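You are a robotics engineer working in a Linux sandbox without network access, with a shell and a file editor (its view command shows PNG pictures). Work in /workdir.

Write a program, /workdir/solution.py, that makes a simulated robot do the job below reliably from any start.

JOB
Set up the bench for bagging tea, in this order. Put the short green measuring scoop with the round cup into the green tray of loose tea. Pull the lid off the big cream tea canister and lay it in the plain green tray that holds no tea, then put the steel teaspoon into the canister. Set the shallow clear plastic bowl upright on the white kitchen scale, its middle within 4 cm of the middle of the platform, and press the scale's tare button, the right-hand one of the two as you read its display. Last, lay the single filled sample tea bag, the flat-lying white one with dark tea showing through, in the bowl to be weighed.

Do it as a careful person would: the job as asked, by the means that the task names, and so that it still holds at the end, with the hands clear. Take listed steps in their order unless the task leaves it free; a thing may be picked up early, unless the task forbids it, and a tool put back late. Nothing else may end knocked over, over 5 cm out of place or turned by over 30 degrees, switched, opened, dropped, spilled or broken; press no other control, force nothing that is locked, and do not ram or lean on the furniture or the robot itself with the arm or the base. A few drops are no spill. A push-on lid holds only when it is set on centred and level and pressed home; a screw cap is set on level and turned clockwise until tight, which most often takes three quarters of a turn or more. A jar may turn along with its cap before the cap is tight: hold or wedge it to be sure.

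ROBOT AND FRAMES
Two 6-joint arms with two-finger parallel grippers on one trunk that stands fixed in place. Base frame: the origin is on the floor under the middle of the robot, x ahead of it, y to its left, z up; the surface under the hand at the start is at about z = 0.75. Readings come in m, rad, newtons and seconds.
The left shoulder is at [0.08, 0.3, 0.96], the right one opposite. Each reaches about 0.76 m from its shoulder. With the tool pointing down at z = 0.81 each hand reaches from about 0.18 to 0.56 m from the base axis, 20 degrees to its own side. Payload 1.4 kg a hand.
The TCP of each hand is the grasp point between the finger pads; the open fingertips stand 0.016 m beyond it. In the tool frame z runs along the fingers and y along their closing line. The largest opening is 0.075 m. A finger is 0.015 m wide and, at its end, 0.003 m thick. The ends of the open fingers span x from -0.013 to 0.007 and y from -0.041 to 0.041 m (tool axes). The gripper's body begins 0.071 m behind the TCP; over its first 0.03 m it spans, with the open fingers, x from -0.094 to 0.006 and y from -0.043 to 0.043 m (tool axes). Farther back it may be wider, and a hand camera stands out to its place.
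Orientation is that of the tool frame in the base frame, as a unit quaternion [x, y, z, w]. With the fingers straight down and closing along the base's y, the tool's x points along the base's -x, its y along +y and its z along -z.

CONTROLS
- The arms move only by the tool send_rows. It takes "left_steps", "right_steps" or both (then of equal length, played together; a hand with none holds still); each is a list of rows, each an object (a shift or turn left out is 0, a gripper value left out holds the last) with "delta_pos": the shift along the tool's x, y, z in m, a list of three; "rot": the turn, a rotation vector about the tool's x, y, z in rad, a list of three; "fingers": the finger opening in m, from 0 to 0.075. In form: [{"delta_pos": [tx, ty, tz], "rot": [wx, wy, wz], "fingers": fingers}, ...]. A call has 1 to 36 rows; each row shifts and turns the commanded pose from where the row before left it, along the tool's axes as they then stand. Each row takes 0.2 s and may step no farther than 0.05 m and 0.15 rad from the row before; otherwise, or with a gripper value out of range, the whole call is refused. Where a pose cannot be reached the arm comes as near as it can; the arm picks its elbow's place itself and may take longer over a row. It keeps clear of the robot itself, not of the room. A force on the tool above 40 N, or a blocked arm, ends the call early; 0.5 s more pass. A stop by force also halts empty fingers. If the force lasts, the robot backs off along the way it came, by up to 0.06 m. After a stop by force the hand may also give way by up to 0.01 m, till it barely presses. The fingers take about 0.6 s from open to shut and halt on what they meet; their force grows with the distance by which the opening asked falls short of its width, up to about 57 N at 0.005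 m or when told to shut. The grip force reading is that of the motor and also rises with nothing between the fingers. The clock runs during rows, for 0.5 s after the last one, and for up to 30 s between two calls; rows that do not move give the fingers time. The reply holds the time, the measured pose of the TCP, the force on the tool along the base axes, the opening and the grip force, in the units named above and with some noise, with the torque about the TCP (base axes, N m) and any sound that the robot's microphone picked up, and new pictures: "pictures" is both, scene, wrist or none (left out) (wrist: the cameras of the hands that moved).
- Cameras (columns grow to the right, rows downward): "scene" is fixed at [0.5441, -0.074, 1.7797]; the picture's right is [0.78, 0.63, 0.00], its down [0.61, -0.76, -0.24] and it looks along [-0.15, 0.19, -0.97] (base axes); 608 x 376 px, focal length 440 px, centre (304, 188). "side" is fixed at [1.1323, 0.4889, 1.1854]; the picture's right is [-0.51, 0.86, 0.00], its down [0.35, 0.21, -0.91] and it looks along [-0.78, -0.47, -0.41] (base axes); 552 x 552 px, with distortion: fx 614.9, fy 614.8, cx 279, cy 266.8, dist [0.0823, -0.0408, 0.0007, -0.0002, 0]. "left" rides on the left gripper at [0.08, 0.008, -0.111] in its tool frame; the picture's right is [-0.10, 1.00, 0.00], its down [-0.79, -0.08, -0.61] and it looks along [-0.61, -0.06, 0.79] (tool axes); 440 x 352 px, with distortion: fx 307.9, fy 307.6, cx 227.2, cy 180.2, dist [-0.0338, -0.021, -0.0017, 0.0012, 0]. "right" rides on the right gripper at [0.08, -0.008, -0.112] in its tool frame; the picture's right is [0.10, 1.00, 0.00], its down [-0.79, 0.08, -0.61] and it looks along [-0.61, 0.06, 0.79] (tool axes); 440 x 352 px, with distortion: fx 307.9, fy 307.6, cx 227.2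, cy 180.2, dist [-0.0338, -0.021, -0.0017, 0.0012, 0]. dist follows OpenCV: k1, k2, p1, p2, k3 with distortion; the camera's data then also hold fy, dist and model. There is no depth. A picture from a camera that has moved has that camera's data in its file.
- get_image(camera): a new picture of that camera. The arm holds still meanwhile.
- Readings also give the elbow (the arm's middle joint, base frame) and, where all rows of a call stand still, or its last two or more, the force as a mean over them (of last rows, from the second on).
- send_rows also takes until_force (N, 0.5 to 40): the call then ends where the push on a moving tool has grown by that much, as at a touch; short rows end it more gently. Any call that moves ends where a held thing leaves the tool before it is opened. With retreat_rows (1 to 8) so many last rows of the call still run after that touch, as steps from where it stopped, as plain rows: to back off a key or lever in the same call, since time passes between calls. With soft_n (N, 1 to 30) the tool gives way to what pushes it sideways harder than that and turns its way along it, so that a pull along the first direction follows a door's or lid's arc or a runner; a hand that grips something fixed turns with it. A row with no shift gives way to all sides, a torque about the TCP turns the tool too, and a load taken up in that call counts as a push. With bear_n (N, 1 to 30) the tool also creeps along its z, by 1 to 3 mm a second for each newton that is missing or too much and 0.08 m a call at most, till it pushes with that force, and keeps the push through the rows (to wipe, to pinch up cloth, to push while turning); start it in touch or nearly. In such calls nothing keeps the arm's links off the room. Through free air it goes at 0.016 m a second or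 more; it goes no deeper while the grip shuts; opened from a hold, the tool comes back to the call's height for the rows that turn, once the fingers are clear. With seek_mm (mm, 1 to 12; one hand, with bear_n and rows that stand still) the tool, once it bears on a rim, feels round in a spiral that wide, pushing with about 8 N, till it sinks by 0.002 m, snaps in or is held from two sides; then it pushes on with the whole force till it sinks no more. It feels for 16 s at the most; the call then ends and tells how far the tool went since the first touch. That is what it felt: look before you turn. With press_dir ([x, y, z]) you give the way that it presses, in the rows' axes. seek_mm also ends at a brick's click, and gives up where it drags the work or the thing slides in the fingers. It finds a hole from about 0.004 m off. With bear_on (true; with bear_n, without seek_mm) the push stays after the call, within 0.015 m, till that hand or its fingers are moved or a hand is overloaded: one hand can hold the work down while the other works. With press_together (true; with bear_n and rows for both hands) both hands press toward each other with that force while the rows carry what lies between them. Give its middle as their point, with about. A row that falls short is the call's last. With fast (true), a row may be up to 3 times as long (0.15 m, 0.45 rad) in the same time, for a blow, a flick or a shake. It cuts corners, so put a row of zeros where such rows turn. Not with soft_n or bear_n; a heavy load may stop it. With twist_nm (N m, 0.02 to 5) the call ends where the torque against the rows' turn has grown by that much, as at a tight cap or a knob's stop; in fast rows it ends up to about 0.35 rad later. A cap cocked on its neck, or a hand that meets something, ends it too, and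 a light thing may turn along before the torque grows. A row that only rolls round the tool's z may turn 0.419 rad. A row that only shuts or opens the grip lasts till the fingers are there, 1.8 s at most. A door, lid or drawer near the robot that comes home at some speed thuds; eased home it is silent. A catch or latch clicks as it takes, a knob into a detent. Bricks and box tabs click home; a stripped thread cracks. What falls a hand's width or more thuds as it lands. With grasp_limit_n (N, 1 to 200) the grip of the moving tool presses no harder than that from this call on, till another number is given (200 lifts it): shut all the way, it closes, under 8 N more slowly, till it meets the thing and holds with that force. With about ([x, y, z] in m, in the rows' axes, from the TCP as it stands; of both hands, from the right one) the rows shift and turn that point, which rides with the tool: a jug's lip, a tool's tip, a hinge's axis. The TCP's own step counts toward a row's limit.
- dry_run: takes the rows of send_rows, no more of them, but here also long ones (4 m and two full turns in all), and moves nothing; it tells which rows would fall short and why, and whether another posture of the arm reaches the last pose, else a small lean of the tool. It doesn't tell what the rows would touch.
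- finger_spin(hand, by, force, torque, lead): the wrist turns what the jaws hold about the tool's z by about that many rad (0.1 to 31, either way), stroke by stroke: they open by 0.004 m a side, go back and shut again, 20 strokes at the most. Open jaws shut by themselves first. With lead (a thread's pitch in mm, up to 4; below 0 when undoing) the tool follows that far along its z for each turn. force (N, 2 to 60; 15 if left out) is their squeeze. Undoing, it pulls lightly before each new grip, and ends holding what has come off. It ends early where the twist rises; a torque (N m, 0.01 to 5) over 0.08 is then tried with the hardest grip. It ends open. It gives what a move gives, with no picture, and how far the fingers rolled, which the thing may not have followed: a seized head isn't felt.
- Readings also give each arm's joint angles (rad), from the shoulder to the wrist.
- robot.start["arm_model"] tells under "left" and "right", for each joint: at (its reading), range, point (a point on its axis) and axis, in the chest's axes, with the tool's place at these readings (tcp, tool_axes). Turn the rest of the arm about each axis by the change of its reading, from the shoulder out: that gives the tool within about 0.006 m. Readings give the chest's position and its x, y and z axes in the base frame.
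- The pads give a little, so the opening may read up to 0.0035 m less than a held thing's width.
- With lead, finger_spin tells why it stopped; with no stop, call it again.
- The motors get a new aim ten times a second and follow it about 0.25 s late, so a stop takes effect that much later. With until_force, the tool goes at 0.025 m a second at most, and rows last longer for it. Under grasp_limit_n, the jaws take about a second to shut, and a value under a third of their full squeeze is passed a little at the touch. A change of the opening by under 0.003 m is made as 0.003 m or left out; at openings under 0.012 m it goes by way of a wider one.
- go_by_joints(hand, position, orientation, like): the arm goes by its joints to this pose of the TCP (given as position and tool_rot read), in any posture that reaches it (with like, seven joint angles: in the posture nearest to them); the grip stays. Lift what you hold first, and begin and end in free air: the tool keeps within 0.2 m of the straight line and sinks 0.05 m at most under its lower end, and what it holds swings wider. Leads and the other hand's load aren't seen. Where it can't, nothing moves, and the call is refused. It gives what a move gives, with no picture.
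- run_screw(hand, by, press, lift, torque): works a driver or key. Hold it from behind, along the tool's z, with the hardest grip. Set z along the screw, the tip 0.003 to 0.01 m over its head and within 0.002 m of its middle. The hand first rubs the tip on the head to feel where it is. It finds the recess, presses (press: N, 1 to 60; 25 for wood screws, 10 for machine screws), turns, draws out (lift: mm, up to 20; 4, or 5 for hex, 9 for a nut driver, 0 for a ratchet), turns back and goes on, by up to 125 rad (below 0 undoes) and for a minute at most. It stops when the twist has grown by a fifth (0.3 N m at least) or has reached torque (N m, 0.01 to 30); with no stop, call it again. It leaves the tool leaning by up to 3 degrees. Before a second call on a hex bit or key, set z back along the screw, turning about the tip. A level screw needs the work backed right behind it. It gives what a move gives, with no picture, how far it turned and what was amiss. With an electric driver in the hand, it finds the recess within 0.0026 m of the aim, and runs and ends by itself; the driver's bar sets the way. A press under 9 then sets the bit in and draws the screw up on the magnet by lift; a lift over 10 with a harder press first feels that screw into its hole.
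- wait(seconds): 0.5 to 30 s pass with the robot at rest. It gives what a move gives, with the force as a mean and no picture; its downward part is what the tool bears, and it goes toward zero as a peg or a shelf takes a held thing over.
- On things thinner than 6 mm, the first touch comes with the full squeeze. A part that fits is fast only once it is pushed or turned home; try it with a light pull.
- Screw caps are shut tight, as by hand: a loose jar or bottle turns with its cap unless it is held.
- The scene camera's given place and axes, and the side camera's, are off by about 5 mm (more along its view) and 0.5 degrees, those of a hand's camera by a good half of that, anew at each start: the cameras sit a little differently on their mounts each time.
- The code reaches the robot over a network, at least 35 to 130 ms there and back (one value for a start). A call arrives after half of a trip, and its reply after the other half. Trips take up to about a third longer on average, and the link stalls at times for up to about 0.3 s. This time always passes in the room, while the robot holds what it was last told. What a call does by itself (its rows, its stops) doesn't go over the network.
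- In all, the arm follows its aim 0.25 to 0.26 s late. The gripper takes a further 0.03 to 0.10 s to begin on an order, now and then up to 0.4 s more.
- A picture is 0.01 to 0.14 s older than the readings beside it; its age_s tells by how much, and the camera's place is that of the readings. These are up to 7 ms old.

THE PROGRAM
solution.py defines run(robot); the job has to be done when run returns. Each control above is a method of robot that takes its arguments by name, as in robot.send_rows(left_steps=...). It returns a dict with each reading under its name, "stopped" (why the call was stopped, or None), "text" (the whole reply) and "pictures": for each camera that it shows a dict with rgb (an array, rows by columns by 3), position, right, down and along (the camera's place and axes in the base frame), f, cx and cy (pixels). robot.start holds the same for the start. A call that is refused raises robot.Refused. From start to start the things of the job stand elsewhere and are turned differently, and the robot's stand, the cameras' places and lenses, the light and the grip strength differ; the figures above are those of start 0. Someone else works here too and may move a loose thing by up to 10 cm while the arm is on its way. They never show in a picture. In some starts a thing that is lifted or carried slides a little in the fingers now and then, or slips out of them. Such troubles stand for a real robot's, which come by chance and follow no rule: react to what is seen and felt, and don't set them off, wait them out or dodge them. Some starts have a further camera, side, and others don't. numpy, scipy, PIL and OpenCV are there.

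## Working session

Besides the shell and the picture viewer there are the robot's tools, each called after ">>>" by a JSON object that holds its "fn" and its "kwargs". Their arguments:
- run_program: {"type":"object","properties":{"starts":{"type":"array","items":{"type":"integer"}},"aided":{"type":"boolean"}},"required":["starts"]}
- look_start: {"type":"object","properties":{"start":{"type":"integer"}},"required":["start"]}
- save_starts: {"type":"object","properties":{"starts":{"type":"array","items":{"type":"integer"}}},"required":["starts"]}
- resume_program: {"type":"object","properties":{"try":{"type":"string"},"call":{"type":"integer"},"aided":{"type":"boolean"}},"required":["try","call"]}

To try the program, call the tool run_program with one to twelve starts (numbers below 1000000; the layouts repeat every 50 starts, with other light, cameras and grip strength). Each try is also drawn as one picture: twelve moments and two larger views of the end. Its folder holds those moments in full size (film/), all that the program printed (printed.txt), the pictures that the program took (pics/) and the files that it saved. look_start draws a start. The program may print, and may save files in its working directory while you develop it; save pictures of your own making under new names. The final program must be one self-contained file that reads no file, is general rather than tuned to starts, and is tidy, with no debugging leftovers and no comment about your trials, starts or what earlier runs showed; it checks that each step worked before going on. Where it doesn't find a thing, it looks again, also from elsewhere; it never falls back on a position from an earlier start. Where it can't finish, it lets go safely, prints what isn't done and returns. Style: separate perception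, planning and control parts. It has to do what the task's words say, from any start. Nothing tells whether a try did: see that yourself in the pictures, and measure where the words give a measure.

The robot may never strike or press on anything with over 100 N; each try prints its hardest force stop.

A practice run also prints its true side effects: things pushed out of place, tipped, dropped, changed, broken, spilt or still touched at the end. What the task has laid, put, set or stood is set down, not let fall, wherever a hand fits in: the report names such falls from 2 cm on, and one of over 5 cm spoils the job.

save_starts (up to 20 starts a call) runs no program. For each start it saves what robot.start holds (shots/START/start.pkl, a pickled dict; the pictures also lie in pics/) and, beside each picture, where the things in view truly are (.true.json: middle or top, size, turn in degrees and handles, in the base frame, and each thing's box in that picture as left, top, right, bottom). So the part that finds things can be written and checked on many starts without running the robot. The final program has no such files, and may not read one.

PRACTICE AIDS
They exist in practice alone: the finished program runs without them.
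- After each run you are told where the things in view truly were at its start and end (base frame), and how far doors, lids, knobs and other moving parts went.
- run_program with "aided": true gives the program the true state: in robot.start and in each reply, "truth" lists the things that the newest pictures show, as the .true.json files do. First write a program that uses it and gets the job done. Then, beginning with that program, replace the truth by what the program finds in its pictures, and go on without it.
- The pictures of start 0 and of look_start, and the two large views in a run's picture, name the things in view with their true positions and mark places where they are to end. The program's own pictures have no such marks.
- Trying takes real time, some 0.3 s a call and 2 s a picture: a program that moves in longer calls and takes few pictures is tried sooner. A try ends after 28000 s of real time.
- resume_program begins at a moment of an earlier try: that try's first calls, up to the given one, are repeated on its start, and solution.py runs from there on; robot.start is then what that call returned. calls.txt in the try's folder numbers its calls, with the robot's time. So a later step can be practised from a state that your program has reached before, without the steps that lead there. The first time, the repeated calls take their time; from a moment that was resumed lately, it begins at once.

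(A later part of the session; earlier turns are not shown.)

```bash
cd /workdir && cat src/10_head.py src/35_plan.py src/50_job.py
```

```text
"""Sets up the bench for bagging tea: scoop, lid, teaspoon, bowl, tare button, sample bag.

Parts: measures and geometry, perception, planning, control, and the steps of the job.
All lengths are in metres and all places in the robot's base frame.
"""
import copy
import re
from dataclasses import dataclass, replace
from functools import partial

import cv2
import numpy as np
from scipy.linalg import block_diag
from scipy.spatial.transform import Rotation, Slerp

# =====================================================================================
# Measures and geometry
# =====================================================================================

TABLE_Z = 0.75
TRAY_HALF = np.array([0.1440, 0.0765])     # half length and half width over the flange
TRAY_HEIGHT = 0.060
TRAY_FLOOR = 0.004
TEA_DEPTH = 0.018
SCOOP_RADIUS = 0.0252
SCOOP_HEIGHT = 0.025
SCOOP_HANDLE = 0.049                       # from the cup's middle to the handle's end
CAN_RADIUS = 0.058
CAN_HEIGHT = 0.100
LID_RADIUS = 0.061
LID_SEAT = 0.086                           # the lid's lower edge above the canister's foot
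KNOB_HEIGHT = 0.038                        # the knob's middle above the lid's lower edge
BOWL_RADIUS = 0.0795
BOWL_HEIGHT = 0.038
PLATFORM_RADIUS = 0.052
PLATFORM_HEIGHT = 0.032
TARE_BUTTON = np.array([-0.090, -0.0105, 0.024])   # scale's frame: x away from the reader
BAG_HALF = np.array([0.050, 0.036])
BASKET_HALF = np.array([0.156, 0.068])
BASKET_HEIGHT = 0.073
CLUTTER_HALF = np.array([0.16, 0.15])      # kept clear of beside the plain tray, whatever stands there
CLUTTER_HEIGHT = 0.125
SAFE_LEVEL = TABLE_Z + 0.17                # an empty hand at this height passes over everything

OPEN = 0.075
FINGER_TIP = 0.016                         # the fingertips beyond the TCP
UP = np.array([0.0, 0.0, 1.0])
TOOL_DOWN = np.diag([-1.0, 1.0, -1.0])


def rotation(vector):
    return Rotation.from_rotvec(vector).as_matrix()


def rotation_vector(matrix):
    return Rotation.from_matrix(matrix).as_rotvec()


def transposed(matrix):
    return np.swapaxes(matrix, -1, -2)


def turn(axis, angle):
    """Rotation about the axis 'x', 'y' or 'z'; an array of angles gives an array of them."""
    return rotation(np.multiply.outer(angle, np.eye(3)['xyz'.index(axis)]))


def direction(angle):
    """Level unit vector(s) at this angle from the base's x."""
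    return np.stack([np.cos(angle), np.sin(angle), np.zeros_like(angle, dtype=float)], -1)


def sweep(first, last, step):
    """Angles in rad from the first to the last, which are given in degrees like the step."""
    return np.radians(np.arange(first, last + step / 2, step))


def bearing(vector):
    return np.arctan2(vector[..., 1], vector[..., 0])


def wrap(angle):
    return (angle + np.pi) % (2 * np.pi) - np.pi


def limited(vector, length):
    return vector * min(1.0, length / max(np.linalg.norm(vector), 1e-9))


def level_distance(a, b):
    return float(np.linalg.norm((np.asarray(a) - b)[:2]))


def tool_axes(heading, pitch, roll=0.0, lean=0.0):
    """Tool pointing down, pitched toward the heading, rolled, then leant about its closing line."""
    return turn('z', heading) @ turn('y', -pitch) @ TOOL_DOWN @ turn('z', roll) @ turn('y', lean)


def ring(radius, z=0.0, count=48, middle=(0.0, 0.0)):
    return direction(np.arange(count) * 2 * np.pi / count) * radius + [middle[0], middle[1], z]


def between(at, marks, points):
    """Points interpolated at these values of a parameter that has the marks at the given points."""
    return np.stack([np.interp(at, marks, column) for column in points.T], 1)


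def path(corners, step=0.004):
    """Evenly spaced points along the line through these corners."""
    corners = np.array(corners, float)
    run = np.r_[0, np.cumsum(np.linalg.norm(np.diff(corners, axis=0), axis=1))]
    count = max(1, round(run[-1] / step))
    return between((np.arange(count) + 0.5) * run[-1] / count, run, corners)


def frame(half, z, step=0.008, middle=0.0):
    """Points round a level rectangle."""
    signs = ((1, 1), (-1, 1), (-1, -1), (1, -1), (1, 1))
    return path([(middle + a * half[0], b * half[1], z) for a, b in signs], step)


def both_sides(points):
    """The points, then their mirror image about the x-z plane in reverse order."""
    return np.r_[points, points[::-1] * [1, -1, 1]]


def grid(*values):
    """All combinations of the values, one flat array for each."""
    return [a.ravel() for a in np.meshgrid(*values, indexing='ij')]


def apply(axes, vector):
    """Turns vector(s) by rotation(s)."""
    return np.einsum('...ij,...j->...i', axes, vector)


@dataclass
class Thing:
    """Where a thing stands: the origin of its shape (on its foot) and its turn about z."""
    kind: str
    place: np.ndarray
    yaw: float = 0.0
    level: float = TABLE_Z      # the height of what it stands on

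    def point(self, local):
        return self.place + np.asarray(local) @ turn('z', self.yaw).T

    def shifted(self, vector):
        return replace(self, place=self.place + vector)

    def local(self, point):
        return (np.asarray(point) - self.place) @ turn('z', self.yaw)


def standing(kind, place, level):
    return Thing(kind, np.r_[place[:2], level], level=level)


# ----- How to take and where to put each thing ---------------------------------------

@dataclass
class Grasps:
    """Ways to take a thing: where the fingers meet it, the tool's axes, and how well each is liked."""
    contacts: np.ndarray
    axes: np.ndarray
    liking: np.ndarray
    seated: np.ndarray = None     # axes that would take it untilted, where the grip tilts it


@dataclass
class Rests:
    """Ways to put a thing down: the spot under its anchor, its axes, and how well each is liked."""
    spots: np.ndarray
    axes: np.ndarray
    liking: np.ndarray


@dataclass
class Handling:
    grasps: callable
    pad: np.ndarray        # the point between the fingers that meets the thing, in the tool frame
    body: np.ndarray       # points round the thing, in its frame
    opening: float         # on the way in and out
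    widths: tuple          # the opening reads between these while the thing is held
    hover: float           # how far above the grasp the last look is taken
    entry: float           # from how far above it is lowered into its place
    shut: float = 0.0
    squeeze: float = 200
    flat: bool = False     # it is taken with the fingertips on the table
    sink: float = 0.01     # how far below the planned height it is lowered at most
    snug: float = 0.0      # how far it is slid toward its lower side before it is let go
    anchor: tuple = (0.0, 0.0, 0.0)


@dataclass
class Hold:
    """A pose in which a hand takes a thing, in the thing's frame, and the thing's pose in that hand."""
    local_place: np.ndarray
    local_axes: np.ndarray
    thing_place: np.ndarray
    thing_axes: np.ndarray

    def pose(self, thing):
        return thing.point(self.local_place), turn('z', thing.yaw) @ self.local_axes

    def in_hand(self, points):
        return self.thing_place + points @ self.thing_axes.T


def rim_pinches(thing, heading, radius, height, wall_slope):
    """One finger inside a cup and one outside, on the side toward the shoulder."""
    swing, pitch, roll, lean = grid(sweep(-60, 60, 15), sweep(18, 50, 4), np.radians([-90, 90]), sweep(-22, -2, 10))
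    liking = -0.25 * np.abs(swing) - np.abs(pitch - wall_slope) - 0.5 * np.abs(lean + np.radians(12))
    contacts = thing.place + height * UP - radius * direction(heading + swing)
    axes, seated = (tool_axes(heading + swing, angle, roll, lean) for angle in (pitch, wall_slope))
    return Grasps(contacts, axes, liking, seated)


def scoop_grasps(scoop, heading):
    grasps = rim_pinches(scoop, heading, 0.0215, 0.013, np.radians(18))
    from_handle = np.abs(bearing(scoop.local(grasps.contacts)))
    grasps.liking -= 3 * np.maximum(np.radians(62) - from_handle, 0)
    return grasps


def bowl_grasps(bowl, heading):
    return rim_pinches(bowl, heading, 0.072, 0.021, np.radians(22))


def knob_grasps(lid, heading):
    swing, pitch, roll = grid(sweep(-20, 20, 20), sweep(0, 40, 5), sweep(-90, 90, 45))
    liking = -0.25 * np.abs(swing) - 0.3 * np.abs(pitch - np.radians(15)) - 0.2 * np.abs(roll)
    contacts = np.tile(lid.place + KNOB_HEIGHT * UP, (len(roll), 1))
    return Grasps(contacts, tool_axes(heading + swing, pitch, roll), liking)


def across_grasps(thing, alongs, pitches, tilts):
    """The fingers close across a flat thing, their tips on the table, best at the first of the places along it."""
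    along, reverse, pitch, tilt = grid(alongs, [0, np.pi], pitches, tilts)
    axes = turn('z', thing.yaw + reverse) @ turn('x', tilt) @ tool_axes(0.0, pitch)
    liking = -0.4 * np.abs(pitch - np.radians(5)) - 13 * tilt ** 2 - 10 * np.abs(along - alongs[0])
    return Grasps(thing.point(along[:, None] * [1, 0, 0]), axes, liking)


def spoon_grasps(spoon, _heading):
    return across_grasps(spoon, [-0.026, -0.036, -0.046], sweep(-40, 40, 5), sweep(-16, 16, 8))


def bag_grasps(bag, _heading):
    return across_grasps(bag, [-0.020], sweep(-20, 40, 5), [0.0])


HANDLING = {
    'scoop': Handling(
        scoop_grasps, pad=np.array([0, 0, 0.014]),
        body=np.r_[ring(0.018, 0.0, 8), ring(SCOOP_RADIUS, SCOOP_HEIGHT, 8), [[SCOOP_HANDLE, 0, SCOOP_HEIGHT]]],
        opening=0.024, widths=(0.0012, 0.012), hover=0.05, entry=0.06, squeeze=15),
    'lid': Handling(
        knob_grasps, pad=np.array([-0.002, 0, 0.009]), body=ring(LID_RADIUS, 0.0, 24),
        opening=0.046, widths=(0.012, 0.027), hover=0.04, entry=0.07, snug=0.012),
    'spoon': Handling(
        spoon_grasps, pad=np.array([0.001, 0, 0.016]), body=path([(-0.07, 0, 0.003), (0.072, 0, 0.005)], 0.01),
        opening=0.026, widths=(0.0007, 0.014), hover=0.045, entry=0.11, squeeze=30, flat=True, sink=0.014,
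        anchor=(0.07, 0, 0.005)),
    'bowl': Handling(
        bowl_grasps, pad=np.array([0, 0, 0.014]), body=np.r_[ring(0.047, 0.0, 12), ring(BOWL_RADIUS, BOWL_HEIGHT, 16)],
        opening=0.030, widths=(0.0012, 0.014), hover=0.05, entry=0.04, squeeze=20),
    'bag': Handling(
        bag_grasps, pad=np.array([0.003, 0, 0.016]), body=frame(BAG_HALF - 0.008, 0.0, 0.02),
        opening=OPEN, widths=(0.03, 0.06), hover=0.03, entry=0.05, shut=0.038, flat=True, sink=-0.004),
}


def upright_rests(spots, spot_liking, most_tilt):
    """Any turn about z on any of the spots, tilted no more than this."""
    tilts = np.r_[[[0, 0, 0]], *(ring(tilt, count=8) for tilt in np.radians([most_tilt / 2, most_tilt]))]
    spot, yaw, tilt = grid(np.arange(len(spots)), sweep(0, 348, 12), np.arange(len(tilts)))
    liking = spot_liking[spot] - 1.5 * np.linalg.norm(tilts[tilt], axis=1)
    return Rests(spots[spot], rotation(tilts[tilt]) @ turn('z', yaw), liking)


TEA_SPOTS = np.array([(x, 0, TEA_DEPTH) for x in (-0.075, -0.06, -0.04, 0.04, 0.06, 0.075)])


def scoop_rests(tea_tray, bare):
    """On the tea, where it is bare."""
    return upright_rests(tea_tray.point(TEA_SPOTS), 2 * (bare - bare.max()), 16)


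def lid_rests(tray):
    """The lid is wider than the tray's floor, so it is laid with one edge on the floor and one against the wall."""
    along, side, nod, yaw = grid([-0.045, -0.02, 0.0, 0.02, 0.045], [-1, 1], sweep(-8, 8, 4), sweep(0, 348, 12))
    axes = turn('z', tray.yaw) @ turn('y', nod) @ turn('x', side * np.radians(30)) @ turn('z', yaw)
    spots = tray.point(np.c_[along, side * 0.010, np.full(len(side), TRAY_FLOOR)])
    return Rests(spots, axes, -1.5 * np.abs(nod) - 2 * np.abs(along))


def spoon_rests(canister):
    """Its head in the tea, as deep as the hand gets it, and its handle slanting up to just inside the rim."""
    height, slant, toward, spin = grid([0.01, 0.02, 0.03], sweep(20, 36, 8), sweep(0, 345, 15), sweep(0, 345, 15))
    axes = turn('z', toward) @ turn('y', np.pi / 2 - slant) @ turn('x', spin)
    past_middle = np.maximum((CAN_HEIGHT + 0.01 - height) * np.tan(slant) - 0.044, 0.0)
    return Rests(canister.place + height[:, None] * UP + past_middle[:, None] * direction(toward), axes,
                 -0.5 * np.abs(slant - np.radians(28)) - 20 * (height - 0.01))


def bowl_rests(scale, neighbours):
    """Near the platform's middle, where it leaves the buttons free and touches none of the neighbours."""
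    offsets = np.c_[(*grid([0.004, 0.01], np.arange(-0.016, 0.017, 0.004), [PLATFORM_HEIGHT]),)]
    spots = scale.point(offsets)
    rims = spots[:, None] + ring(BOWL_RADIUS, BOWL_HEIGHT - 0.012)
    gaps = np.min([np.full(len(spots), 0.015)] + [thing_distance(thing, rims).min(1) for thing in neighbours], 0)
    best = np.argmax(gaps - 0.3 * np.linalg.norm(offsets[:, :2] - [0.01, 0], axis=1))
    return upright_rests(spots[[best]], np.zeros(1), 10)


def bag_rests(bowl):
    return upright_rests(bowl.point([[0, 0, 0.005]]), np.zeros(1), 12)


def plan_release(kinematics, handling, hold, rests, obstacles):
    """The best pose of the hand for putting down what it holds, with its merit."""
    axes = rests.axes @ hold.thing_axes.T
    origins = rests.spots - apply(rests.axes, handling.anchor)
    origins[:, 2] = rests.spots[:, 2] - (rests.axes[:, 2] @ handling.body.T).min(1)
    places = origins - apply(axes, hold.thing_place)
    value = rests.liking - 0.03 * np.linalg.norm(rotation_vector(axes @ TOOL_DOWN), axis=1)
    value += merit(kinematics, places, axes, handling.opening, obstacles, 0.09)
    best = value.argmax()
    return value[best], places[best], axes[best]


def plan_hold(kinematics, thing, rests, obstacles):
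    """The best way for this arm to take the thing so that it can also put it down, with its merit."""
    handling = HANDLING[thing.kind]
    grasps = handling.grasps(thing, kinematics.heading(thing.place))
    places = grasps.contacts - grasps.axes @ handling.pad
    values = grasps.liking + merit(kinematics, places, grasps.axes, handling.opening, obstacles, 0.08)
    seated = grasps.axes if grasps.seated is None else grasps.seated
    best, best_value = None, -np.inf
    for i in np.argsort(-values)[:40]:
        if values[i] <= best_value:
            break
        hold = Hold(thing.local(places[i]), turn('z', -thing.yaw) @ grasps.axes[i],
                    handling.pad + (thing.place - grasps.contacts[i]) @ seated[i], seated[i].T @ turn('z', thing.yaw))
        value = values[i] + plan_release(kinematics, handling, hold, rests, obstacles)[0]
        if value > best_value:
            best, best_value = hold, value
    return best_value, best


PRESSING_TIP = np.array([0.003, 0.0, 0.0155])


def plan_press(kinematics, scale, obstacles):
    """The pose, in the scale's frame, in which the shut fingers touch the tare button, with its merit."""
    button = scale.point(TARE_BUTTON)
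    swing, pitch, roll = grid(sweep(-30, 30, 15), sweep(0, 40, 5), sweep(-90, 90, 15))
    axes = tool_axes(kinematics.heading(button) + swing, pitch, roll)
    places = button - axes @ PRESSING_TIP
    values = merit(kinematics, places, axes, 0.0, obstacles, 0.08) - 0.3 * level_distance(button, kinematics.base)
    values -= 0.3 * pitch + 0.2 * np.abs(swing) + 0.1 * np.abs(roll)
    values -= 1.5 * np.maximum((axes @ turn('y', -CAMERA_SLANT))[:, 2, 2] + 0.6, 0)     # the camera looks down steeply
    best = values.argmax()
    return values[best], Hold(scale.local(places[best]), turn('z', -scale.yaw) @ axes[best], None, None)


# =====================================================================================
# The job
# =====================================================================================

KINDS_AT_START = ('tea tray', 'plain tray', 'scoop', 'canister', 'spoon', 'bowl', 'scale', 'basket', 'bag')
BOWL_SET_WITHIN = 0.032      # of the platform's middle, which leaves a margin for a later nudge
BOWL_KEPT_WITHIN = 0.038


class Job:
    """The steps. Each one raises Interrupted unless it ends with its result seen or heard."""

    ATTEMPTS = 6

    def __init__(self, robot):
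        self.arms = [Arm(robot, 'left'), Arm(robot, 'right')]
        self.bench = Bench(robot, self.arms)
        self.bare = np.ones(len(TEA_SPOTS))
        self.moved = set()    # the things that have been in a hand

    # ----- Moving a thing -----

    def piece(self, kind):
        """What the fingers take: the thing, or the lid of a shut canister."""
        thing = self.bench.things[kind]
        return Thing('lid', thing.place + LID_SEAT * UP) if kind == 'canister' else thing

    def plan(self, arm, kind, rests):
        return plan_hold(arm.kinematics, self.piece(kind), rests(), self.bench.obstacles(kind))

    def choose_arm(self, kind, rests):
        values = [self.plan(arm, kind, rests)[0] for arm in self.arms]
        if max(values) == -np.inf:
            return self.bench.nearest_arm(self.bench.things[kind].place)
        return self.arms[np.argmax(values)]

    def holds(self, arm, handling):
        arm.send([arm.STILL])
        return handling.widths[0] < arm.opening < handling.widths[1]

    def take(self, arm, kind, rests):
        """Measures a thing from afar and again from just above, and grips it."""
        bench, handling = self.bench, HANDLING[self.piece(kind).kind]
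        hold = self.plan(arm, kind, rests)[1]
        for _ in range(3):
            bench.inspect(arm, kind, hold and hold.pose(self.piece(kind))[1])
            hold = self.plan(arm, kind, rests)[1]
            if not hold:
                raise Interrupted(f'the {arm.side} hand finds no way to take the {kind}')
            place, axes = hold.pose(self.piece(kind))
            note('hold', kind, arm, place, axes)
            arm.travel(place + handling.hover * UP, axes, bench.obstacles(), place[2], handling.opening)
            arm.reach(place + handling.hover * UP, axes, 0.003, 2)
            if bench.confirm(arm, bench.things[kind]):
                break
            arm.shun()
        else:
            raise Interrupted(f'the {kind} was lost from sight')
        place, axes = hold.pose(self.piece(kind))
        if handling.flat:     # tilted fingers leave the table as they shut, so the hand has to follow them down
            arm.lower(place, axes, 0.012, 0.011, 0.002 + 0.7 * handling.opening * abs(axes[2, 1]))
        else:
            arm.lower(place, axes)
        note('at', kind, arm, place, axes)
        arm.load = hold.in_hand(handling.body)
        arm.grip(handling.shut, handling.squeeze)
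        note('shut', kind, arm, place, axes)
        if not self.holds(arm, handling):
            raise Interrupted(f'the fingers missed the {kind}')
        self.moved.add(self.piece(kind).kind)
        bench.change('canister', 'open canister') if kind == 'canister' else bench.forget(kind)
        return hold

    def carry(self, arm, handling, hold, target, rests):
        """Takes what the hand holds to above the target. Gives the pose in which to let go."""
        value, place, axes = plan_release(arm.kinematics, handling, hold, rests(), self.bench.obstacles())
        note('release', target, arm, place, axes)
        if value == -np.inf:
            raise Interrupted(f'the {arm.side} hand finds no way into the {target}')
        arm.travel(place + handling.entry * UP, axes, self.bench.obstacles(), place[2])
        note('over', target, arm, place, axes)
        return place, axes

    def put(self, arm, handling, hold, target, rests):
        """Lifts what the hand holds, carries it to the target, follows that if it was moved, and sets it down."""
        bench = self.bench
        arm.rise(0.03)
        note('lifted', target, arm, arm.place, arm.axes)
        place, axes = self.carry(arm, handling, hold, target, rests)
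        if bench.looks_moved(target, bench.scene_view()):
            bench.locate(target)
            place, axes = self.carry(arm, handling, hold, target, rests)
        if not self.holds(arm, handling):
            raise Interrupted('the hand has lost what it held')
        arm.lower(place, axes, handling.sink)
        if handling.snug:
            arm.shift(limited((axes @ hold.thing_axes)[:, 2] * [1, 1, 0], handling.snug), 0.006)
        note('down', target, arm, place, axes)
        self.let_go(arm, handling.opening)
        note('left', target, arm, place, axes)

    def let_go(self, arm, opening):
        arm.load = None
        arm.grip(opening)
        arm.rise(0.06)

    def put_back(self, arm, handling, place, axes):
        arm.travel(place + handling.entry * UP, axes, self.bench.obstacles(), place[2])
        arm.lower(place, axes, handling.sink)
        self.let_go(arm, handling.opening)
        raise Interrupted('the hand has put back what it took')

    def put_down(self, arm, handling):
        arm.descend(np.r_[arm.place[:2], TABLE_Z + FINGER_TIP])
        self.let_go(arm, handling.opening)
        raise Interrupted('the hand has put down what it took')

    def transfer(self, kind, target, rests, arm):
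        """Moves a thing to the target; if that can't be done, back to where it was, or else straight down."""
        handling = HANDLING[self.piece(kind).kind]
        hold = self.take(arm, kind, rests)
        put = partial(self.put, arm, handling, hold, target, rests)
        put_back = partial(self.put_back, arm, handling, arm.place, arm.axes)
        put_down = partial(self.put_down, arm, handling)
        for move in [put] * 4 + [put_back] * 2 + [put_down] * 2:
            try:
                return move()
            except Interrupted:
                if arm.load is None or not self.holds(arm, handling):
                    raise
        raise Interrupted(f'the {kind} could not be put down')

    def recover(self):
        """Frees the fingers and takes the hands up and away."""
        for arm in self.arms:
            arm.shun()
            if arm.opening < 0.024 or arm.load is not None:
                self.let_go(arm, min(arm.opening + 0.025, OPEN))
        self.bench.park(*self.arms)

    # ----- The steps -----

    def inspect(self, kind, arm=None):
        return self.bench.inspect(arm or self.bench.nearest_arm(self.bench.things[kind].place), kind)

    def put_scoop(self):
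        bench = self.bench

        def rests():
            return scoop_rests(bench.things['tea tray'], self.bare)

        def is_done():
            tray = self.inspect('tea tray')
            self.bare = bare_tea(bench.view, tray, TEA_SPOTS)
            return 'scoop' in self.moved and scoop_in_tea(bench.view, tray)

        bench.locate('tea tray', 'plain tray')
        if is_done():
            return
        if 'scoop' not in bench.things:
            bench.locate('scoop')
        self.transfer('scoop', 'tea tray', rests, self.choose_arm('scoop', rests))
        if not is_done():
            raise Interrupted('the scoop is not in the tea')

    def lay_lid(self):
        bench = self.bench

        def rests():
            return lid_rests(bench.things['plain tray'])

        def is_done():
            tray = self.inspect('plain tray')
            return lid_in_tray(bench.view, tray)

        bench.locate('plain tray')
        if 'lid' in self.moved and is_done():
            return
        if 'open canister' in bench.things and bench.shows_as('open canister', 'canister'):
            bench.change('open canister', 'canister')
        kind = 'lid' if 'open canister' in bench.things else 'canister'
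        if kind not in bench.things:
            bench.locate(kind)
        self.transfer(kind, 'plain tray', rests, self.choose_arm(kind, rests))
        if not is_done():
            raise Interrupted('the lid is not in the plain tray')

    def put_spoon(self):
        bench = self.bench

        def rests():
            return spoon_rests(bench.things['open canister'])

        def is_done():
            for arm in self.arms:
                canister = self.inspect('open canister', arm)
                if spoon_in_canister(bench.view, canister):
                    return True
            return False

        bench.locate('open canister')
        if 'spoon' in self.moved and is_done():
            return
        if 'spoon' not in bench.things:
            bench.locate('spoon')
        arm = self.choose_arm('spoon', rests)
        self.inspect('open canister', arm)
        self.transfer('spoon', 'open canister', rests, arm)
        if not is_done():
            # Steel that mirrors the tea may not show. It was felt until it was let go inside the canister,
            # so it is in there unless it is seen lying elsewhere.
            bench.survey('spoon')
            if 'spoon' in bench.things:
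                raise Interrupted('the spoon is not in the canister')

    def bowl_is_on_scale(self, tolerance):
        scale, bowl = self.inspect('scale front'), self.inspect('bowl')
        judged('bowl', level_distance(bowl.place, scale.place), scale.local(bowl.place))
        return level_distance(bowl.place, scale.place) < tolerance

    def set_bowl(self, tolerance):
        bench = self.bench
        scale = 'scale front' if 'scale front' in bench.things or 'bowl' in self.moved else 'scale'

        def rests():
            return bowl_rests(bench.things[scale], bench.obstacles(scale, 'bowl'))

        bench.locate(scale, 'bowl')
        if 'bowl' in self.moved and self.bowl_is_on_scale(tolerance):
            return
        arm = self.choose_arm('bowl', rests)
        self.inspect(scale, arm)
        bench.change(scale, 'scale front')
        scale = 'scale front'
        self.transfer('bowl', scale, rests, arm)
        bench.things['bowl'] = bench.supported(Thing('bowl', rests().spots[0]))
        if not self.bowl_is_on_scale(tolerance):
            raise Interrupted('the bowl is not on the middle of the scale')

    def press_tare(self):
        bench = self.bench
        bench.locate('scale front')

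        def plan(arm):
            return plan_press(arm.kinematics, bench.things['scale front'], bench.obstacles('scale front'))

        arm = max(self.arms, key=lambda candidate: plan(candidate)[0])
        scale = bench.inspect(arm, 'scale front', plan(arm)[1].pose(bench.things['scale front'])[1])
        value, hold = plan(arm)
        if value == -np.inf:
            raise Interrupted('the hand finds no way to the tare button')
        place, axes = hold.pose(scale)
        note('hold', 'tare', arm, place, axes)
        back = -axes[:, 2]
        arm.travel(place + 0.045 * back + 0.02 * UP, axes, bench.obstacles(), place[2], 0.0)
        for height in (0.045 * back + 0.02 * UP, 0.03 * UP):
            arm.reach(place + height, axes)
            scale = bench.confirm(arm, scale)
            if not scale:
                raise Interrupted('the buttons were lost from sight')
            place = hold.pose(scale)[0]
        clicked = arm.press(place, axes)
        arm.follow([place + 0.015 * UP, place + 0.06 * back + 0.02 * UP], [arm.aim_axes] * 2, 0.012)
        if not clicked:
            raise Interrupted('the tare button did not click')

    def tare_bowl(self):
        self.set_bowl(BOWL_SET_WITHIN)
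        self.press_tare()
        if not self.bowl_is_on_scale(BOWL_KEPT_WITHIN):
            raise Interrupted('the bowl has left the middle of the scale')

    def lay_bag(self):
        bench = self.bench

        def rests():
            return bag_rests(bench.things['bowl'])

        def is_done():
            bowl = self.inspect('bowl')
            return 'bag' in self.moved and bag_in_bowl(bench.view, bowl)

        bench.locate('bowl')
        if is_done():
            return
        if 'bag' not in bench.things:
            bench.locate('bag')
        self.transfer('bag', 'bowl', rests, self.choose_arm('bag', rests))
        if not is_done():
            raise Interrupted('the bag is not in the bowl')

    def attempt(self, step):
        """Tries a step until it has worked, and tells whether it has."""
        for attempt in range(self.ATTEMPTS):
            try:
                if attempt:
                    self.recover()
                step()
                for arm in self.arms:
                    arm.kinematics.shunned.clear()
                return True
            except Interrupted as trouble:
                print(f'Trouble: {trouble}.')
        return False

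    def do(self):
        steps = [('put the scoop into the tea', self.put_scoop),
                 ('lay the lid in the plain tray', self.lay_lid),
                 ('put the teaspoon into the canister', self.put_spoon),
                 ('set the bowl on the scale and press the tare button', self.tare_bowl),
                 ('lay the sample bag in the bowl', self.lay_bag),
                 ('leave the bowl on the middle of the scale', partial(self.set_bowl, BOWL_KEPT_WITHIN))]
        self.attempt(partial(self.bench.survey, *KINDS_AT_START))
        while steps and self.attempt(steps[0][1]):
            steps.pop(0)
        self.attempt(self.recover)
        print('Not done: ' + '; '.join(name for name, _ in steps) + '.' if steps else 'The bench is set up.')


def run(robot):
    Job(robot).do()
```

```bash
cd /workdir && cat src/30_kin.py src/40_control.py
```

```text
# =====================================================================================
# Planning
# =====================================================================================

class Kinematics:
    """Closed-form kinematics of one arm: a turning shoulder, three pitch joints and a wrist.

    The hand is truly turned from its reading by wrist_error, given in the axes before the last joint.
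    """

    MOVING = [0, 1, 3, 4, 5, 6]

    def __init__(self, model, chest):
        at, points, axes = (np.array(model[key]) for key in ('at', 'point', 'axis'))
        self.limits = np.array(model['range'])[self.MOVING]
        self.base = points[0] + chest
        self.sense = np.sign(axes[0][2])
        plane = np.array([np.cross(axes[1], UP), UP])
        upper, fore = plane @ (points[3] - points[1]), plane @ (points[4] - points[3])
        wrist = points[6] + axes[6] * ((points[5] - points[6]) @ axes[6])
        self.shoulder = plane @ (points[1] - points[0])
        self.links = np.linalg.norm([upper, fore, plane @ (wrist - points[4])], axis=1)
        self.zeros = np.array([np.arctan2(*upper) - at[1], np.arctan2(*fore) - at[1] - at[3], 0.0])
        self.wrist = np.array(model['tool_axes']) @ (wrist - model['tcp'])
        self.wrist_error = np.zeros(3)
        self.shunned = []     # poses in which something went wrong

    def heading(self, point):
        return bearing(point - self.base)

    def chain(self, joints):
        """Elbow, wrist pitch joint and wrist centre, and the axes of the last pitch link."""
        heading = self.sense * joints[..., 0]
        out = direction(heading)
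        angles = np.cumsum(joints[..., 1:4], -1) + self.zeros
        points = [self.base + out * self.shoulder[0] + UP * self.shoulder[1]]
        for i, length in enumerate(self.links):
            angle = angles[..., i, None]
            points.append(points[-1] + length * (out * np.sin(angle) + UP * np.cos(angle)))
        return *points[1:], turn('z', heading) @ turn('y', angles[..., 2])

    def forward(self, joints):
        *_, centre, link = self.chain(joints)
        axes = link @ turn('x', self.sense * (joints[..., 4] - np.pi / 2)) @ turn('z', self.sense * joints[..., 5])
        return centre - apply(axes, self.wrist), axes

    def inverse(self, place, axes):
        """Joint angles, and how much room (about in rad; below 0: out of reach) they leave."""
        centre = place + apply(axes, self.wrist) - self.base
        heading = bearing(centre)
        local = turn('z', -heading) @ axes
        x, z = local[..., 0], local[..., 2]
        pitch = np.arctan2(z[..., 0], z[..., 2]) % (2 * np.pi)
        x_unrolled = turn('y', pitch)[..., 0]
        roll = np.arctan2((x * np.cross(z, x_unrolled)).sum(-1), (x * x_unrolled).sum(-1))
        upper, fore, last = self.links
        out = np.hypot(centre[..., 0], centre[..., 1]) - self.shoulder[0] - last * np.sin(pitch)
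        up = centre[..., 2] - self.shoulder[1] - last * np.cos(pitch)
        span, line = np.hypot(out, up), np.arctan2(out, up)
        first = line - np.arccos(np.clip((upper ** 2 + span ** 2 - fore ** 2) / (2 * upper * span), -1, 1))
        second = line + np.arccos(np.clip((fore ** 2 + span ** 2 - upper ** 2) / (2 * fore * span), -1, 1))
        first, second = first - self.zeros[0], second - self.zeros[1]
        joints = np.stack([self.sense * heading, first, second - first, pitch - second,
                           np.pi / 2 - self.sense * np.arcsin(np.clip(z[..., 1], -1, 1)), self.sense * roll], -1)
        room = np.minimum(joints - self.limits[:, 0], self.limits[:, 1] - joints).min(-1)
        return joints, np.minimum(room, 10 * (upper + fore - span))

    def roll(self, place, axes):
        return turn('z', self.sense * self.inverse(place, axes)[0][..., 5])

    def misreading(self, place, axes):
        roll = self.roll(place, axes)
        return transposed(roll) @ rotation(self.wrist_error) @ roll

    def as_true(self, place, read_axes):
        return read_axes @ self.misreading(place, read_axes)

    def as_read(self, place, true_axes):
        return true_axes @ transposed(self.misreading(place, true_axes))

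    def room(self, place, true_axes):
        return self.inverse(place, self.as_read(place, true_axes))[1]


# ----- Keeping clear -----------------------------------------------------------------

CAMERA = np.array([0.080, 0.0, -0.111])
CAMERA_SLANT = np.radians(37.6)


def hand_balls(opening):
    """Balls (x, y, z and radius in the tool frame) round the hand; the last two are its fingertips."""
    balls = [(0.086, 0.0, -0.118, 0.022), (0.05, 0.0, -0.122, 0.008), (0.02, 0.0, -0.125, 0.008),
             (-0.044, 0.0, -0.115, 0.032), (-0.044, 0.0, -0.165, 0.032)]
    balls += [(x, y, -0.083, 0.012) for x in (-0.084, -0.044, -0.004) for y in (-0.033, 0.0, 0.033)]
    finger = [(0.004, -0.02, 0.004), (0.002, -0.04, 0.007), (0.0, -0.06, 0.011), (-0.025, -0.014, 0.003),
              (-0.036, -0.033, 0.005), (-0.047, -0.05, 0.007), (-0.07, -0.064, 0.008), (-0.086, -0.066, 0.009),
              (0.0, 0.008, 0.003)]
    balls += [(x, side * (opening / 2 + radius), z, radius) for x, z, radius in finger for side in (-1, 1)]
    return np.array(balls)


def box_outline_distance(local, half):
    beyond = np.abs(local[..., :2]) - half
    return np.linalg.norm(np.maximum(beyond, 0), axis=-1) + np.minimum(beyond.max(-1), 0)


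def solid_distance(outside, above):
    """Distance to an upright solid, from how far a point lies outside its side and above its top."""
    return np.hypot(np.maximum(outside, 0), np.maximum(above, 0)) + np.minimum(np.maximum(outside, above), 0)


def body_distance(kinematics, points):
    """Distance from points to the robot's trunk, which rises in two steps, and to the arm's own shoulder."""
    x, z, radial = points[..., 0], points[..., 2], np.linalg.norm((points - kinematics.base)[..., :2], axis=-1)
    to_trunk = np.minimum(solid_distance(x - 0.172, z - 0.88), solid_distance(x - 0.11, z - 0.98))
    return np.minimum(to_trunk, solid_distance(radial - 0.09, z - 1.04))


def thing_distance(thing, points):
    """Distance from points to an upright solid or wall that stands in for the thing."""
    local = thing.local(points)
    radial = np.hypot(local[..., 0], local[..., 1])
    if thing.kind in ('tea tray', 'plain tray'):
        outside, height = np.abs(box_outline_distance(local, TRAY_HALF) + 0.008) - 0.008, TRAY_HEIGHT
    elif thing.kind == 'basket':
        outside, height = box_outline_distance(local, BASKET_HALF), BASKET_HEIGHT
    elif thing.kind == 'clutter':
        outside, height = box_outline_distance(local, CLUTTER_HALF), CLUTTER_HEIGHT
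    elif thing.kind in ('scale', 'scale front'):
        outside, height = np.hypot((local[..., 0] + 0.023) * 0.78, local[..., 1]) - 0.068, PLATFORM_HEIGHT
    elif thing.kind == 'open canister':
        outside, height = np.abs(radial - CAN_RADIUS + 0.002) - 0.002, CAN_HEIGHT
    elif thing.kind == 'bowl':
        outside, height = np.abs(radial - BOWL_RADIUS + 0.006) - 0.006, BOWL_HEIGHT
    elif thing.kind == 'canister':
        outside, height = radial - LID_RADIUS, np.where(radial < 0.035, 0.133, 0.11)
    else:
        radius, height = {'lid': (0.05, 0.04), 'scoop': (SCOOP_RADIUS, SCOOP_HEIGHT), 'bag': (0.04, 0.016),
                          'spoon': (0.01, 0.01)}[thing.kind]
        outside = radial - radius
    return solid_distance(outside, local[..., 2] - height)


def clearance(kinematics, place, axes, opening, obstacles, load=None):
    """The least gap that the hand, wrist, forearm and any load (tool-frame points) leave to what is round them."""
    elbow, pitch_joint, centre, link = kinematics.chain(kinematics.inverse(place, axes)[0])
    balls = hand_balls(opening)
    if load is not None:
        balls = np.r_[np.c_[load, np.zeros(len(load))], balls]
    arm = np.stack([centre + 0.065 * link[..., 0], pitch_joint, 0.7 * pitch_joint + 0.3 * elbow], -2)
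    points = np.concatenate([arm, place[..., None, :] + balls[:, :3] @ transposed(axes)], -2)
    above_table = points[..., 2] - TABLE_Z
    above_table[..., -2:] = np.inf
    to_things = [thing_distance(thing, points) for thing in obstacles]
    gaps = np.min([above_table, body_distance(kinematics, points), *to_things], 0)
    return (gaps - np.r_[0.04, 0.045, 0.035, balls[:, 3]]).min(-1)


def merit(kinematics, places, axes, opening, obstacles, rise):
    """0 for poses with ample room and clearance, less for tight ones, minus infinity for unusable ones."""
    room = np.minimum(kinematics.room(places, axes), kinematics.room(places + rise * UP, axes))
    usable = room > 0.08
    gap = np.zeros(len(room))
    gap[usable] = clearance(kinematics, places[usable], axes[usable], opening, obstacles)
    value = -2 * np.maximum(0.3 - room, 0) - 40 * np.maximum(0.014 - gap, 0)
    for place, shunned_axes in kinematics.shunned:
        unlike = np.linalg.norm(places - place, axis=1) / 0.2 + np.linalg.norm(axes - shunned_axes, axis=(1, 2))
        value -= 0.3 * np.maximum(1 - unlike, 0)
    return np.where(usable & (gap > 0), value, -np.inf)


def ceiling(kinematics, place, axes):
    """The height to which the hand can rise straight from this pose as read."""
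    places = place + np.arange(0, 0.3, 0.005)[:, None] * UP
    room = kinematics.inverse(places, axes)[1]
    return places[np.r_[room[1:] < min(room[0], 0.1), True].argmax(), 2]


def plan_route(kinematics, start, goal, opening, obstacles, lowest, load=None):
    """Poses as read: straight up from the start, then a swing of the joints to above the goal, no higher than needed.

    Where the hand can't rise far enough at either end, the shoulder lifts it in between.
    """
    ceilings = [ceiling(kinematics, *end) for end in (start, goal)]
    arch = np.minimum(1.5 * np.sin(np.linspace(0, np.pi, 40)), 1)
    best, best_gap = None, -np.inf
    for level in lowest + np.arange(0, 0.26, 0.012):
        ends = [(np.r_[place[:2], np.clip(level, place[2], top)], axes)
                for (place, axes), top in zip((start, goal), ceilings)]
        joints = np.linspace(*(kinematics.inverse(*end)[0] for end in ends), 40)
        joints[:, 1] -= arch * 2 * max(level - min(ceilings), 0)
        places, axes = kinematics.forward(joints)
        places[[0, -1]], axes[[0, -1]] = zip(*ends)
        gap = clearance(kinematics, places, axes, opening, obstacles, load).min()
        if gap > best_gap + 0.001:
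            best, best_gap = (places, axes), gap
        if gap > 0.022:
            break
    routed(best, best_gap)
    return best


# ----- Where to look from ------------------------------------------------------------

def share_in_view(places, axes, points):
    """For poses of the hand: the share of the points that its camera sees past the fingers."""
    local = ((points - places[:, None]) @ axes - CAMERA) @ turn('y', -CAMERA_SLANT)
    across, up = (local[..., i] / np.maximum(local[..., 2], 1e-3) for i in (1, 0))
    return ((np.abs(across) < 0.58) & (up < 0.48) & ((up > 0.16) | ((np.abs(across) < 0.2) & (up > -0.2)))).mean(1)


def plan_look(kinematics, points, obstacles, like=None):
    """A pose well above the bench from which the camera sees the points, turned like the given axes if it can be."""
    middle = points.mean(0)
    swing, pitch, roll = grid(sweep(-25, 25, 25), sweep(-20, 40, 10), sweep(-135, 135, 45))
    turns = tool_axes(kinematics.heading(middle) + swing, pitch, roll)
    if like is not None:
        turns = np.r_[turns, like[None]]
    chosen, slant, distance = grid(np.arange(len(turns)), sweep(18, 36, 6), np.arange(0.2, 0.46, 0.04))
    axes, rays = turns[chosen], turn('y', -slant)[..., 2]
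    places = middle - apply(axes, CAMERA + distance[:, None] * rays)
    liking = 3 * share_in_view(places, axes, points) - 1.5 * distance
    liking -= 1.5 * np.maximum(apply(axes, rays)[:, 2] + 0.8, 0)     # it looks down steeply
    liking -= 0.4 * np.linalg.norm(rotation_vector(axes @ (TOOL_DOWN if like is None else like).T), axis=1) ** 1.5 / 2
    liking[(places[:, 2] < SAFE_LEVEL) | (np.abs(places[:, 1]) > 0.42)] = -np.inf
    liking += merit(kinematics, places, axes, OPEN, obstacles, 0.0)
    best = liking.argmax()
    return liking[best], places[best], axes[best]


# =====================================================================================
# Control
# =====================================================================================

class Interrupted(Exception):
    """A step went otherwise than planned and has to be begun afresh."""


class Arm:
    """Moves one arm. It keeps the pose last commanded, since the soft joints trail it.

    Axes given to its moves are the true ones; the aim and the routes are kept as read.
    """

    MAX_ROWS = 36
    MAX_TURN = 0.12       # in one row
    MAX_LEAD = 0.022      # how far the command may run ahead of the hand while it settles
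    STILL = {'delta_pos': [0.0, 0.0, 0.0]}

    def __init__(self, robot, side):
        self.robot, self.side = robot, side
        self.kinematics = Kinematics(robot.start['arm_model'][side], np.array(robot.start['chest position']))
        self.camera = HandCamera(self.kinematics)
        self.load = None      # points round what the hand holds, in the tool frame
        self.clicked = False
        self.read(robot.start)
        self.aim_place, self.aim_axes = self.place, self.read_axes

    @property
    def axes(self):
        return self.kinematics.as_true(self.place, self.read_axes)

    def read(self, reply):
        self.reply = reply
        self.place = np.array(reply[f'{self.side}_position'])
        self.read_axes = Rotation.from_quat(reply[f'{self.side}_tool_rot']).as_matrix()
        self.opening = reply[f'{self.side}_opening']
        self.clicked |= bool(re.search(r'heard: .*click', reply.get('text', '')))

    def send(self, rows, **options):
        for first in range(0, len(rows), self.MAX_ROWS):
            try:
                self.read(self.robot.send_rows(**{f'{self.side}_steps': rows[first:first + self.MAX_ROWS]}, **options))
                trouble = self.reply['stopped'] or ('out of reach' in self.reply['text'] and 'it fell short')
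            except self.robot.Refused as refusal:
                trouble = refusal
            if trouble:
                self.aim_place, self.aim_axes = self.place, self.read_axes
                raise Interrupted(f'the {self.side} arm was stopped: {trouble}')

    def shun(self):
        """Later plans keep away from the pose that the hand is in."""
        self.kinematics.shunned.append((self.place, self.axes))

    def follow(self, places, read_axes, pace, opening=None):
        """Commands a move through these poses, by no more than the pace in a row."""
        places = np.r_[self.aim_place[None], places]
        turns = Rotation.from_matrix(np.r_[self.aim_axes[None], read_axes])
        lengths, angles = np.linalg.norm(np.diff(places, axis=0), axis=1), (turns[:-1].inv() * turns[1:]).magnitude()
        marks = np.r_[0, np.cumsum(np.maximum(lengths / pace, angles / self.MAX_TURN) + 1e-6)]
        at = np.linspace(0, marks[-1], int(marks[-1]) + 2)[1:]
        rows = []
        for place, axes in zip(between(at, marks, places), Slerp(marks, turns)(at).as_matrix()):
            rows.append({'delta_pos': ((place - self.aim_place) @ self.aim_axes).tolist(),
                         'rot': rotation_vector(self.aim_axes.T @ axes).tolist()})
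            self.aim_place, self.aim_axes = place, axes
        if opening is not None:
            rows[0]['fingers'] = opening
        self.send(rows)

    def shift(self, vector, pace=0.02):
        self.follow([self.aim_place + vector], [self.aim_axes], pace)

    def reach(self, place, axes, tolerance=0.0015, tries=4, pace=0.02):
        """Moves straight until the hand itself, and not just the command, is at this pose."""
        read_axes = self.kinematics.as_read(place, axes)
        for _ in range(tries):
            miss, twist = place - self.place, rotation_vector(read_axes @ self.read_axes.T)
            if np.linalg.norm(miss) < tolerance and np.linalg.norm(twist) < 0.02:
                break
            lead, swing = self.aim_place - self.place, rotation_vector(self.aim_axes @ self.read_axes.T)
            self.follow([place + limited(lead, self.MAX_LEAD)], [rotation(limited(swing, 0.06)) @ read_axes], pace)

    def travel(self, place, axes, obstacles, lowest=SAFE_LEVEL, opening=None):
        """Rises, swings over the obstacles, setting the fingers meanwhile, and comes down to about this pose."""
        goal = (place, self.kinematics.as_read(place, axes))
        places, read_axes = plan_route(self.kinematics, (self.place, self.read_axes), goal,
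                                       max(self.opening, opening or 0.0), obstacles, lowest, self.load)
        pace = 0.045 if self.load is None else 0.028
        if places[0, 2] > self.place[2] + 0.002:
            self.reach(places[0], self.axes, 0.008, 2, pace)
        self.follow(places, read_axes, pace, opening)
        if places[-1, 2] > place[2] + 0.002:
            self.follow([place], [goal[1]], 0.025)

    def lower(self, place, axes, deeper=0.0, firmness=0.006, lasting=0.002):
        """Lines up above this place and descends on it."""
        self.reach(place + 0.03 * UP, axes, 0.002, 3)
        self.descend(place, deeper, firmness, lasting)

    def descend(self, place, deeper=0.0, firmness=0.006, lasting=0.002):
        """Comes down from free air above this place to that much below it, or until something bears the hand.

        It is borne once it lags its command by the firmness more than in free air; that is then eased to lasting.
        """
        self.shift(-0.016 * UP, 0.008)
        trail = self.place[2] - self.aim_place[2]
        while self.place[2] > place[2] - deeper + 0.001:
            press = self.place[2] - self.aim_place[2] - trail
            stepped(self, place, press)
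            if press > firmness:
                self.shift((press - lasting) * UP)
                break
            sideways = limited((place - self.place)[:2], 0.004) * 0.7 * (press < 0.003)
            self.shift(np.r_[sideways, -np.clip(self.place[2] - place[2] + deeper, 0.002, 0.004)])

    def press(self, place, axes):
        """Pushes down on a button at this place, a little past its click. Tells whether it has clicked."""
        self.clicked = False
        self.lower(place, axes)
        note('touch', 'tare', self, place, axes)
        while not self.clicked and self.place[2] - self.aim_place[2] < 0.028 and self.place[2] > place[2] - 0.015:
            self.shift(-0.004 * UP)
            note('press', 'tare', self, place, axes)
        self.shift(-0.009 * UP)
        note('pressed', 'tare', self, place, axes)
        return self.clicked

    def rise(self, height):
        """Goes straight up by about this much, gently at first."""
        place, axes = self.place, self.axes
        height = min(height, ceiling(self.kinematics, place, self.read_axes) - place[2])
        self.follow([place + min(height, 0.02) * UP], [self.read_axes], 0.007)
        self.reach(place + height * UP, axes, 0.012, 2, 0.012)

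    def grip(self, opening, force=200):
        """Sets the fingers. A soft thing that gives way between them can stop the call, which is then given again."""
        try:
            self.send([{'fingers': opening}], grasp_limit_n=force)
        except Interrupted:
            self.send([{'fingers': opening}], grasp_limit_n=force)

    def look(self):
        """A view from the hand's camera, without what the hand holds."""
        self.send([self.STILL], pictures='wrist')
        view = self.camera.view(self.reply['pictures'][self.side], self.place, self.read_axes, self.opening)
        if self.load is not None:
            view.hide(self.place + self.load @ self.axes.T, 0.006)
        return view

    def hide_in(self, view):
        """Marks what the arm and its load cover in another camera's view."""
        elbow, pitch_joint, centre, _ = self.kinematics.chain(self.kinematics.inverse(self.place, self.read_axes)[0])
        joints = np.array([self.kinematics.base, elbow, pitch_joint, centre])
        for link, radius in enumerate((0.06, 0.055, 0.07)):
            view.hide(joints[link:link + 2], radius)
        view.hide(self.place + hand_balls(self.opening)[:, :3] @ self.axes.T, 0.025)
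        if self.load is not None:
            view.hide(self.place + self.load @ self.axes.T, 0.015)
```

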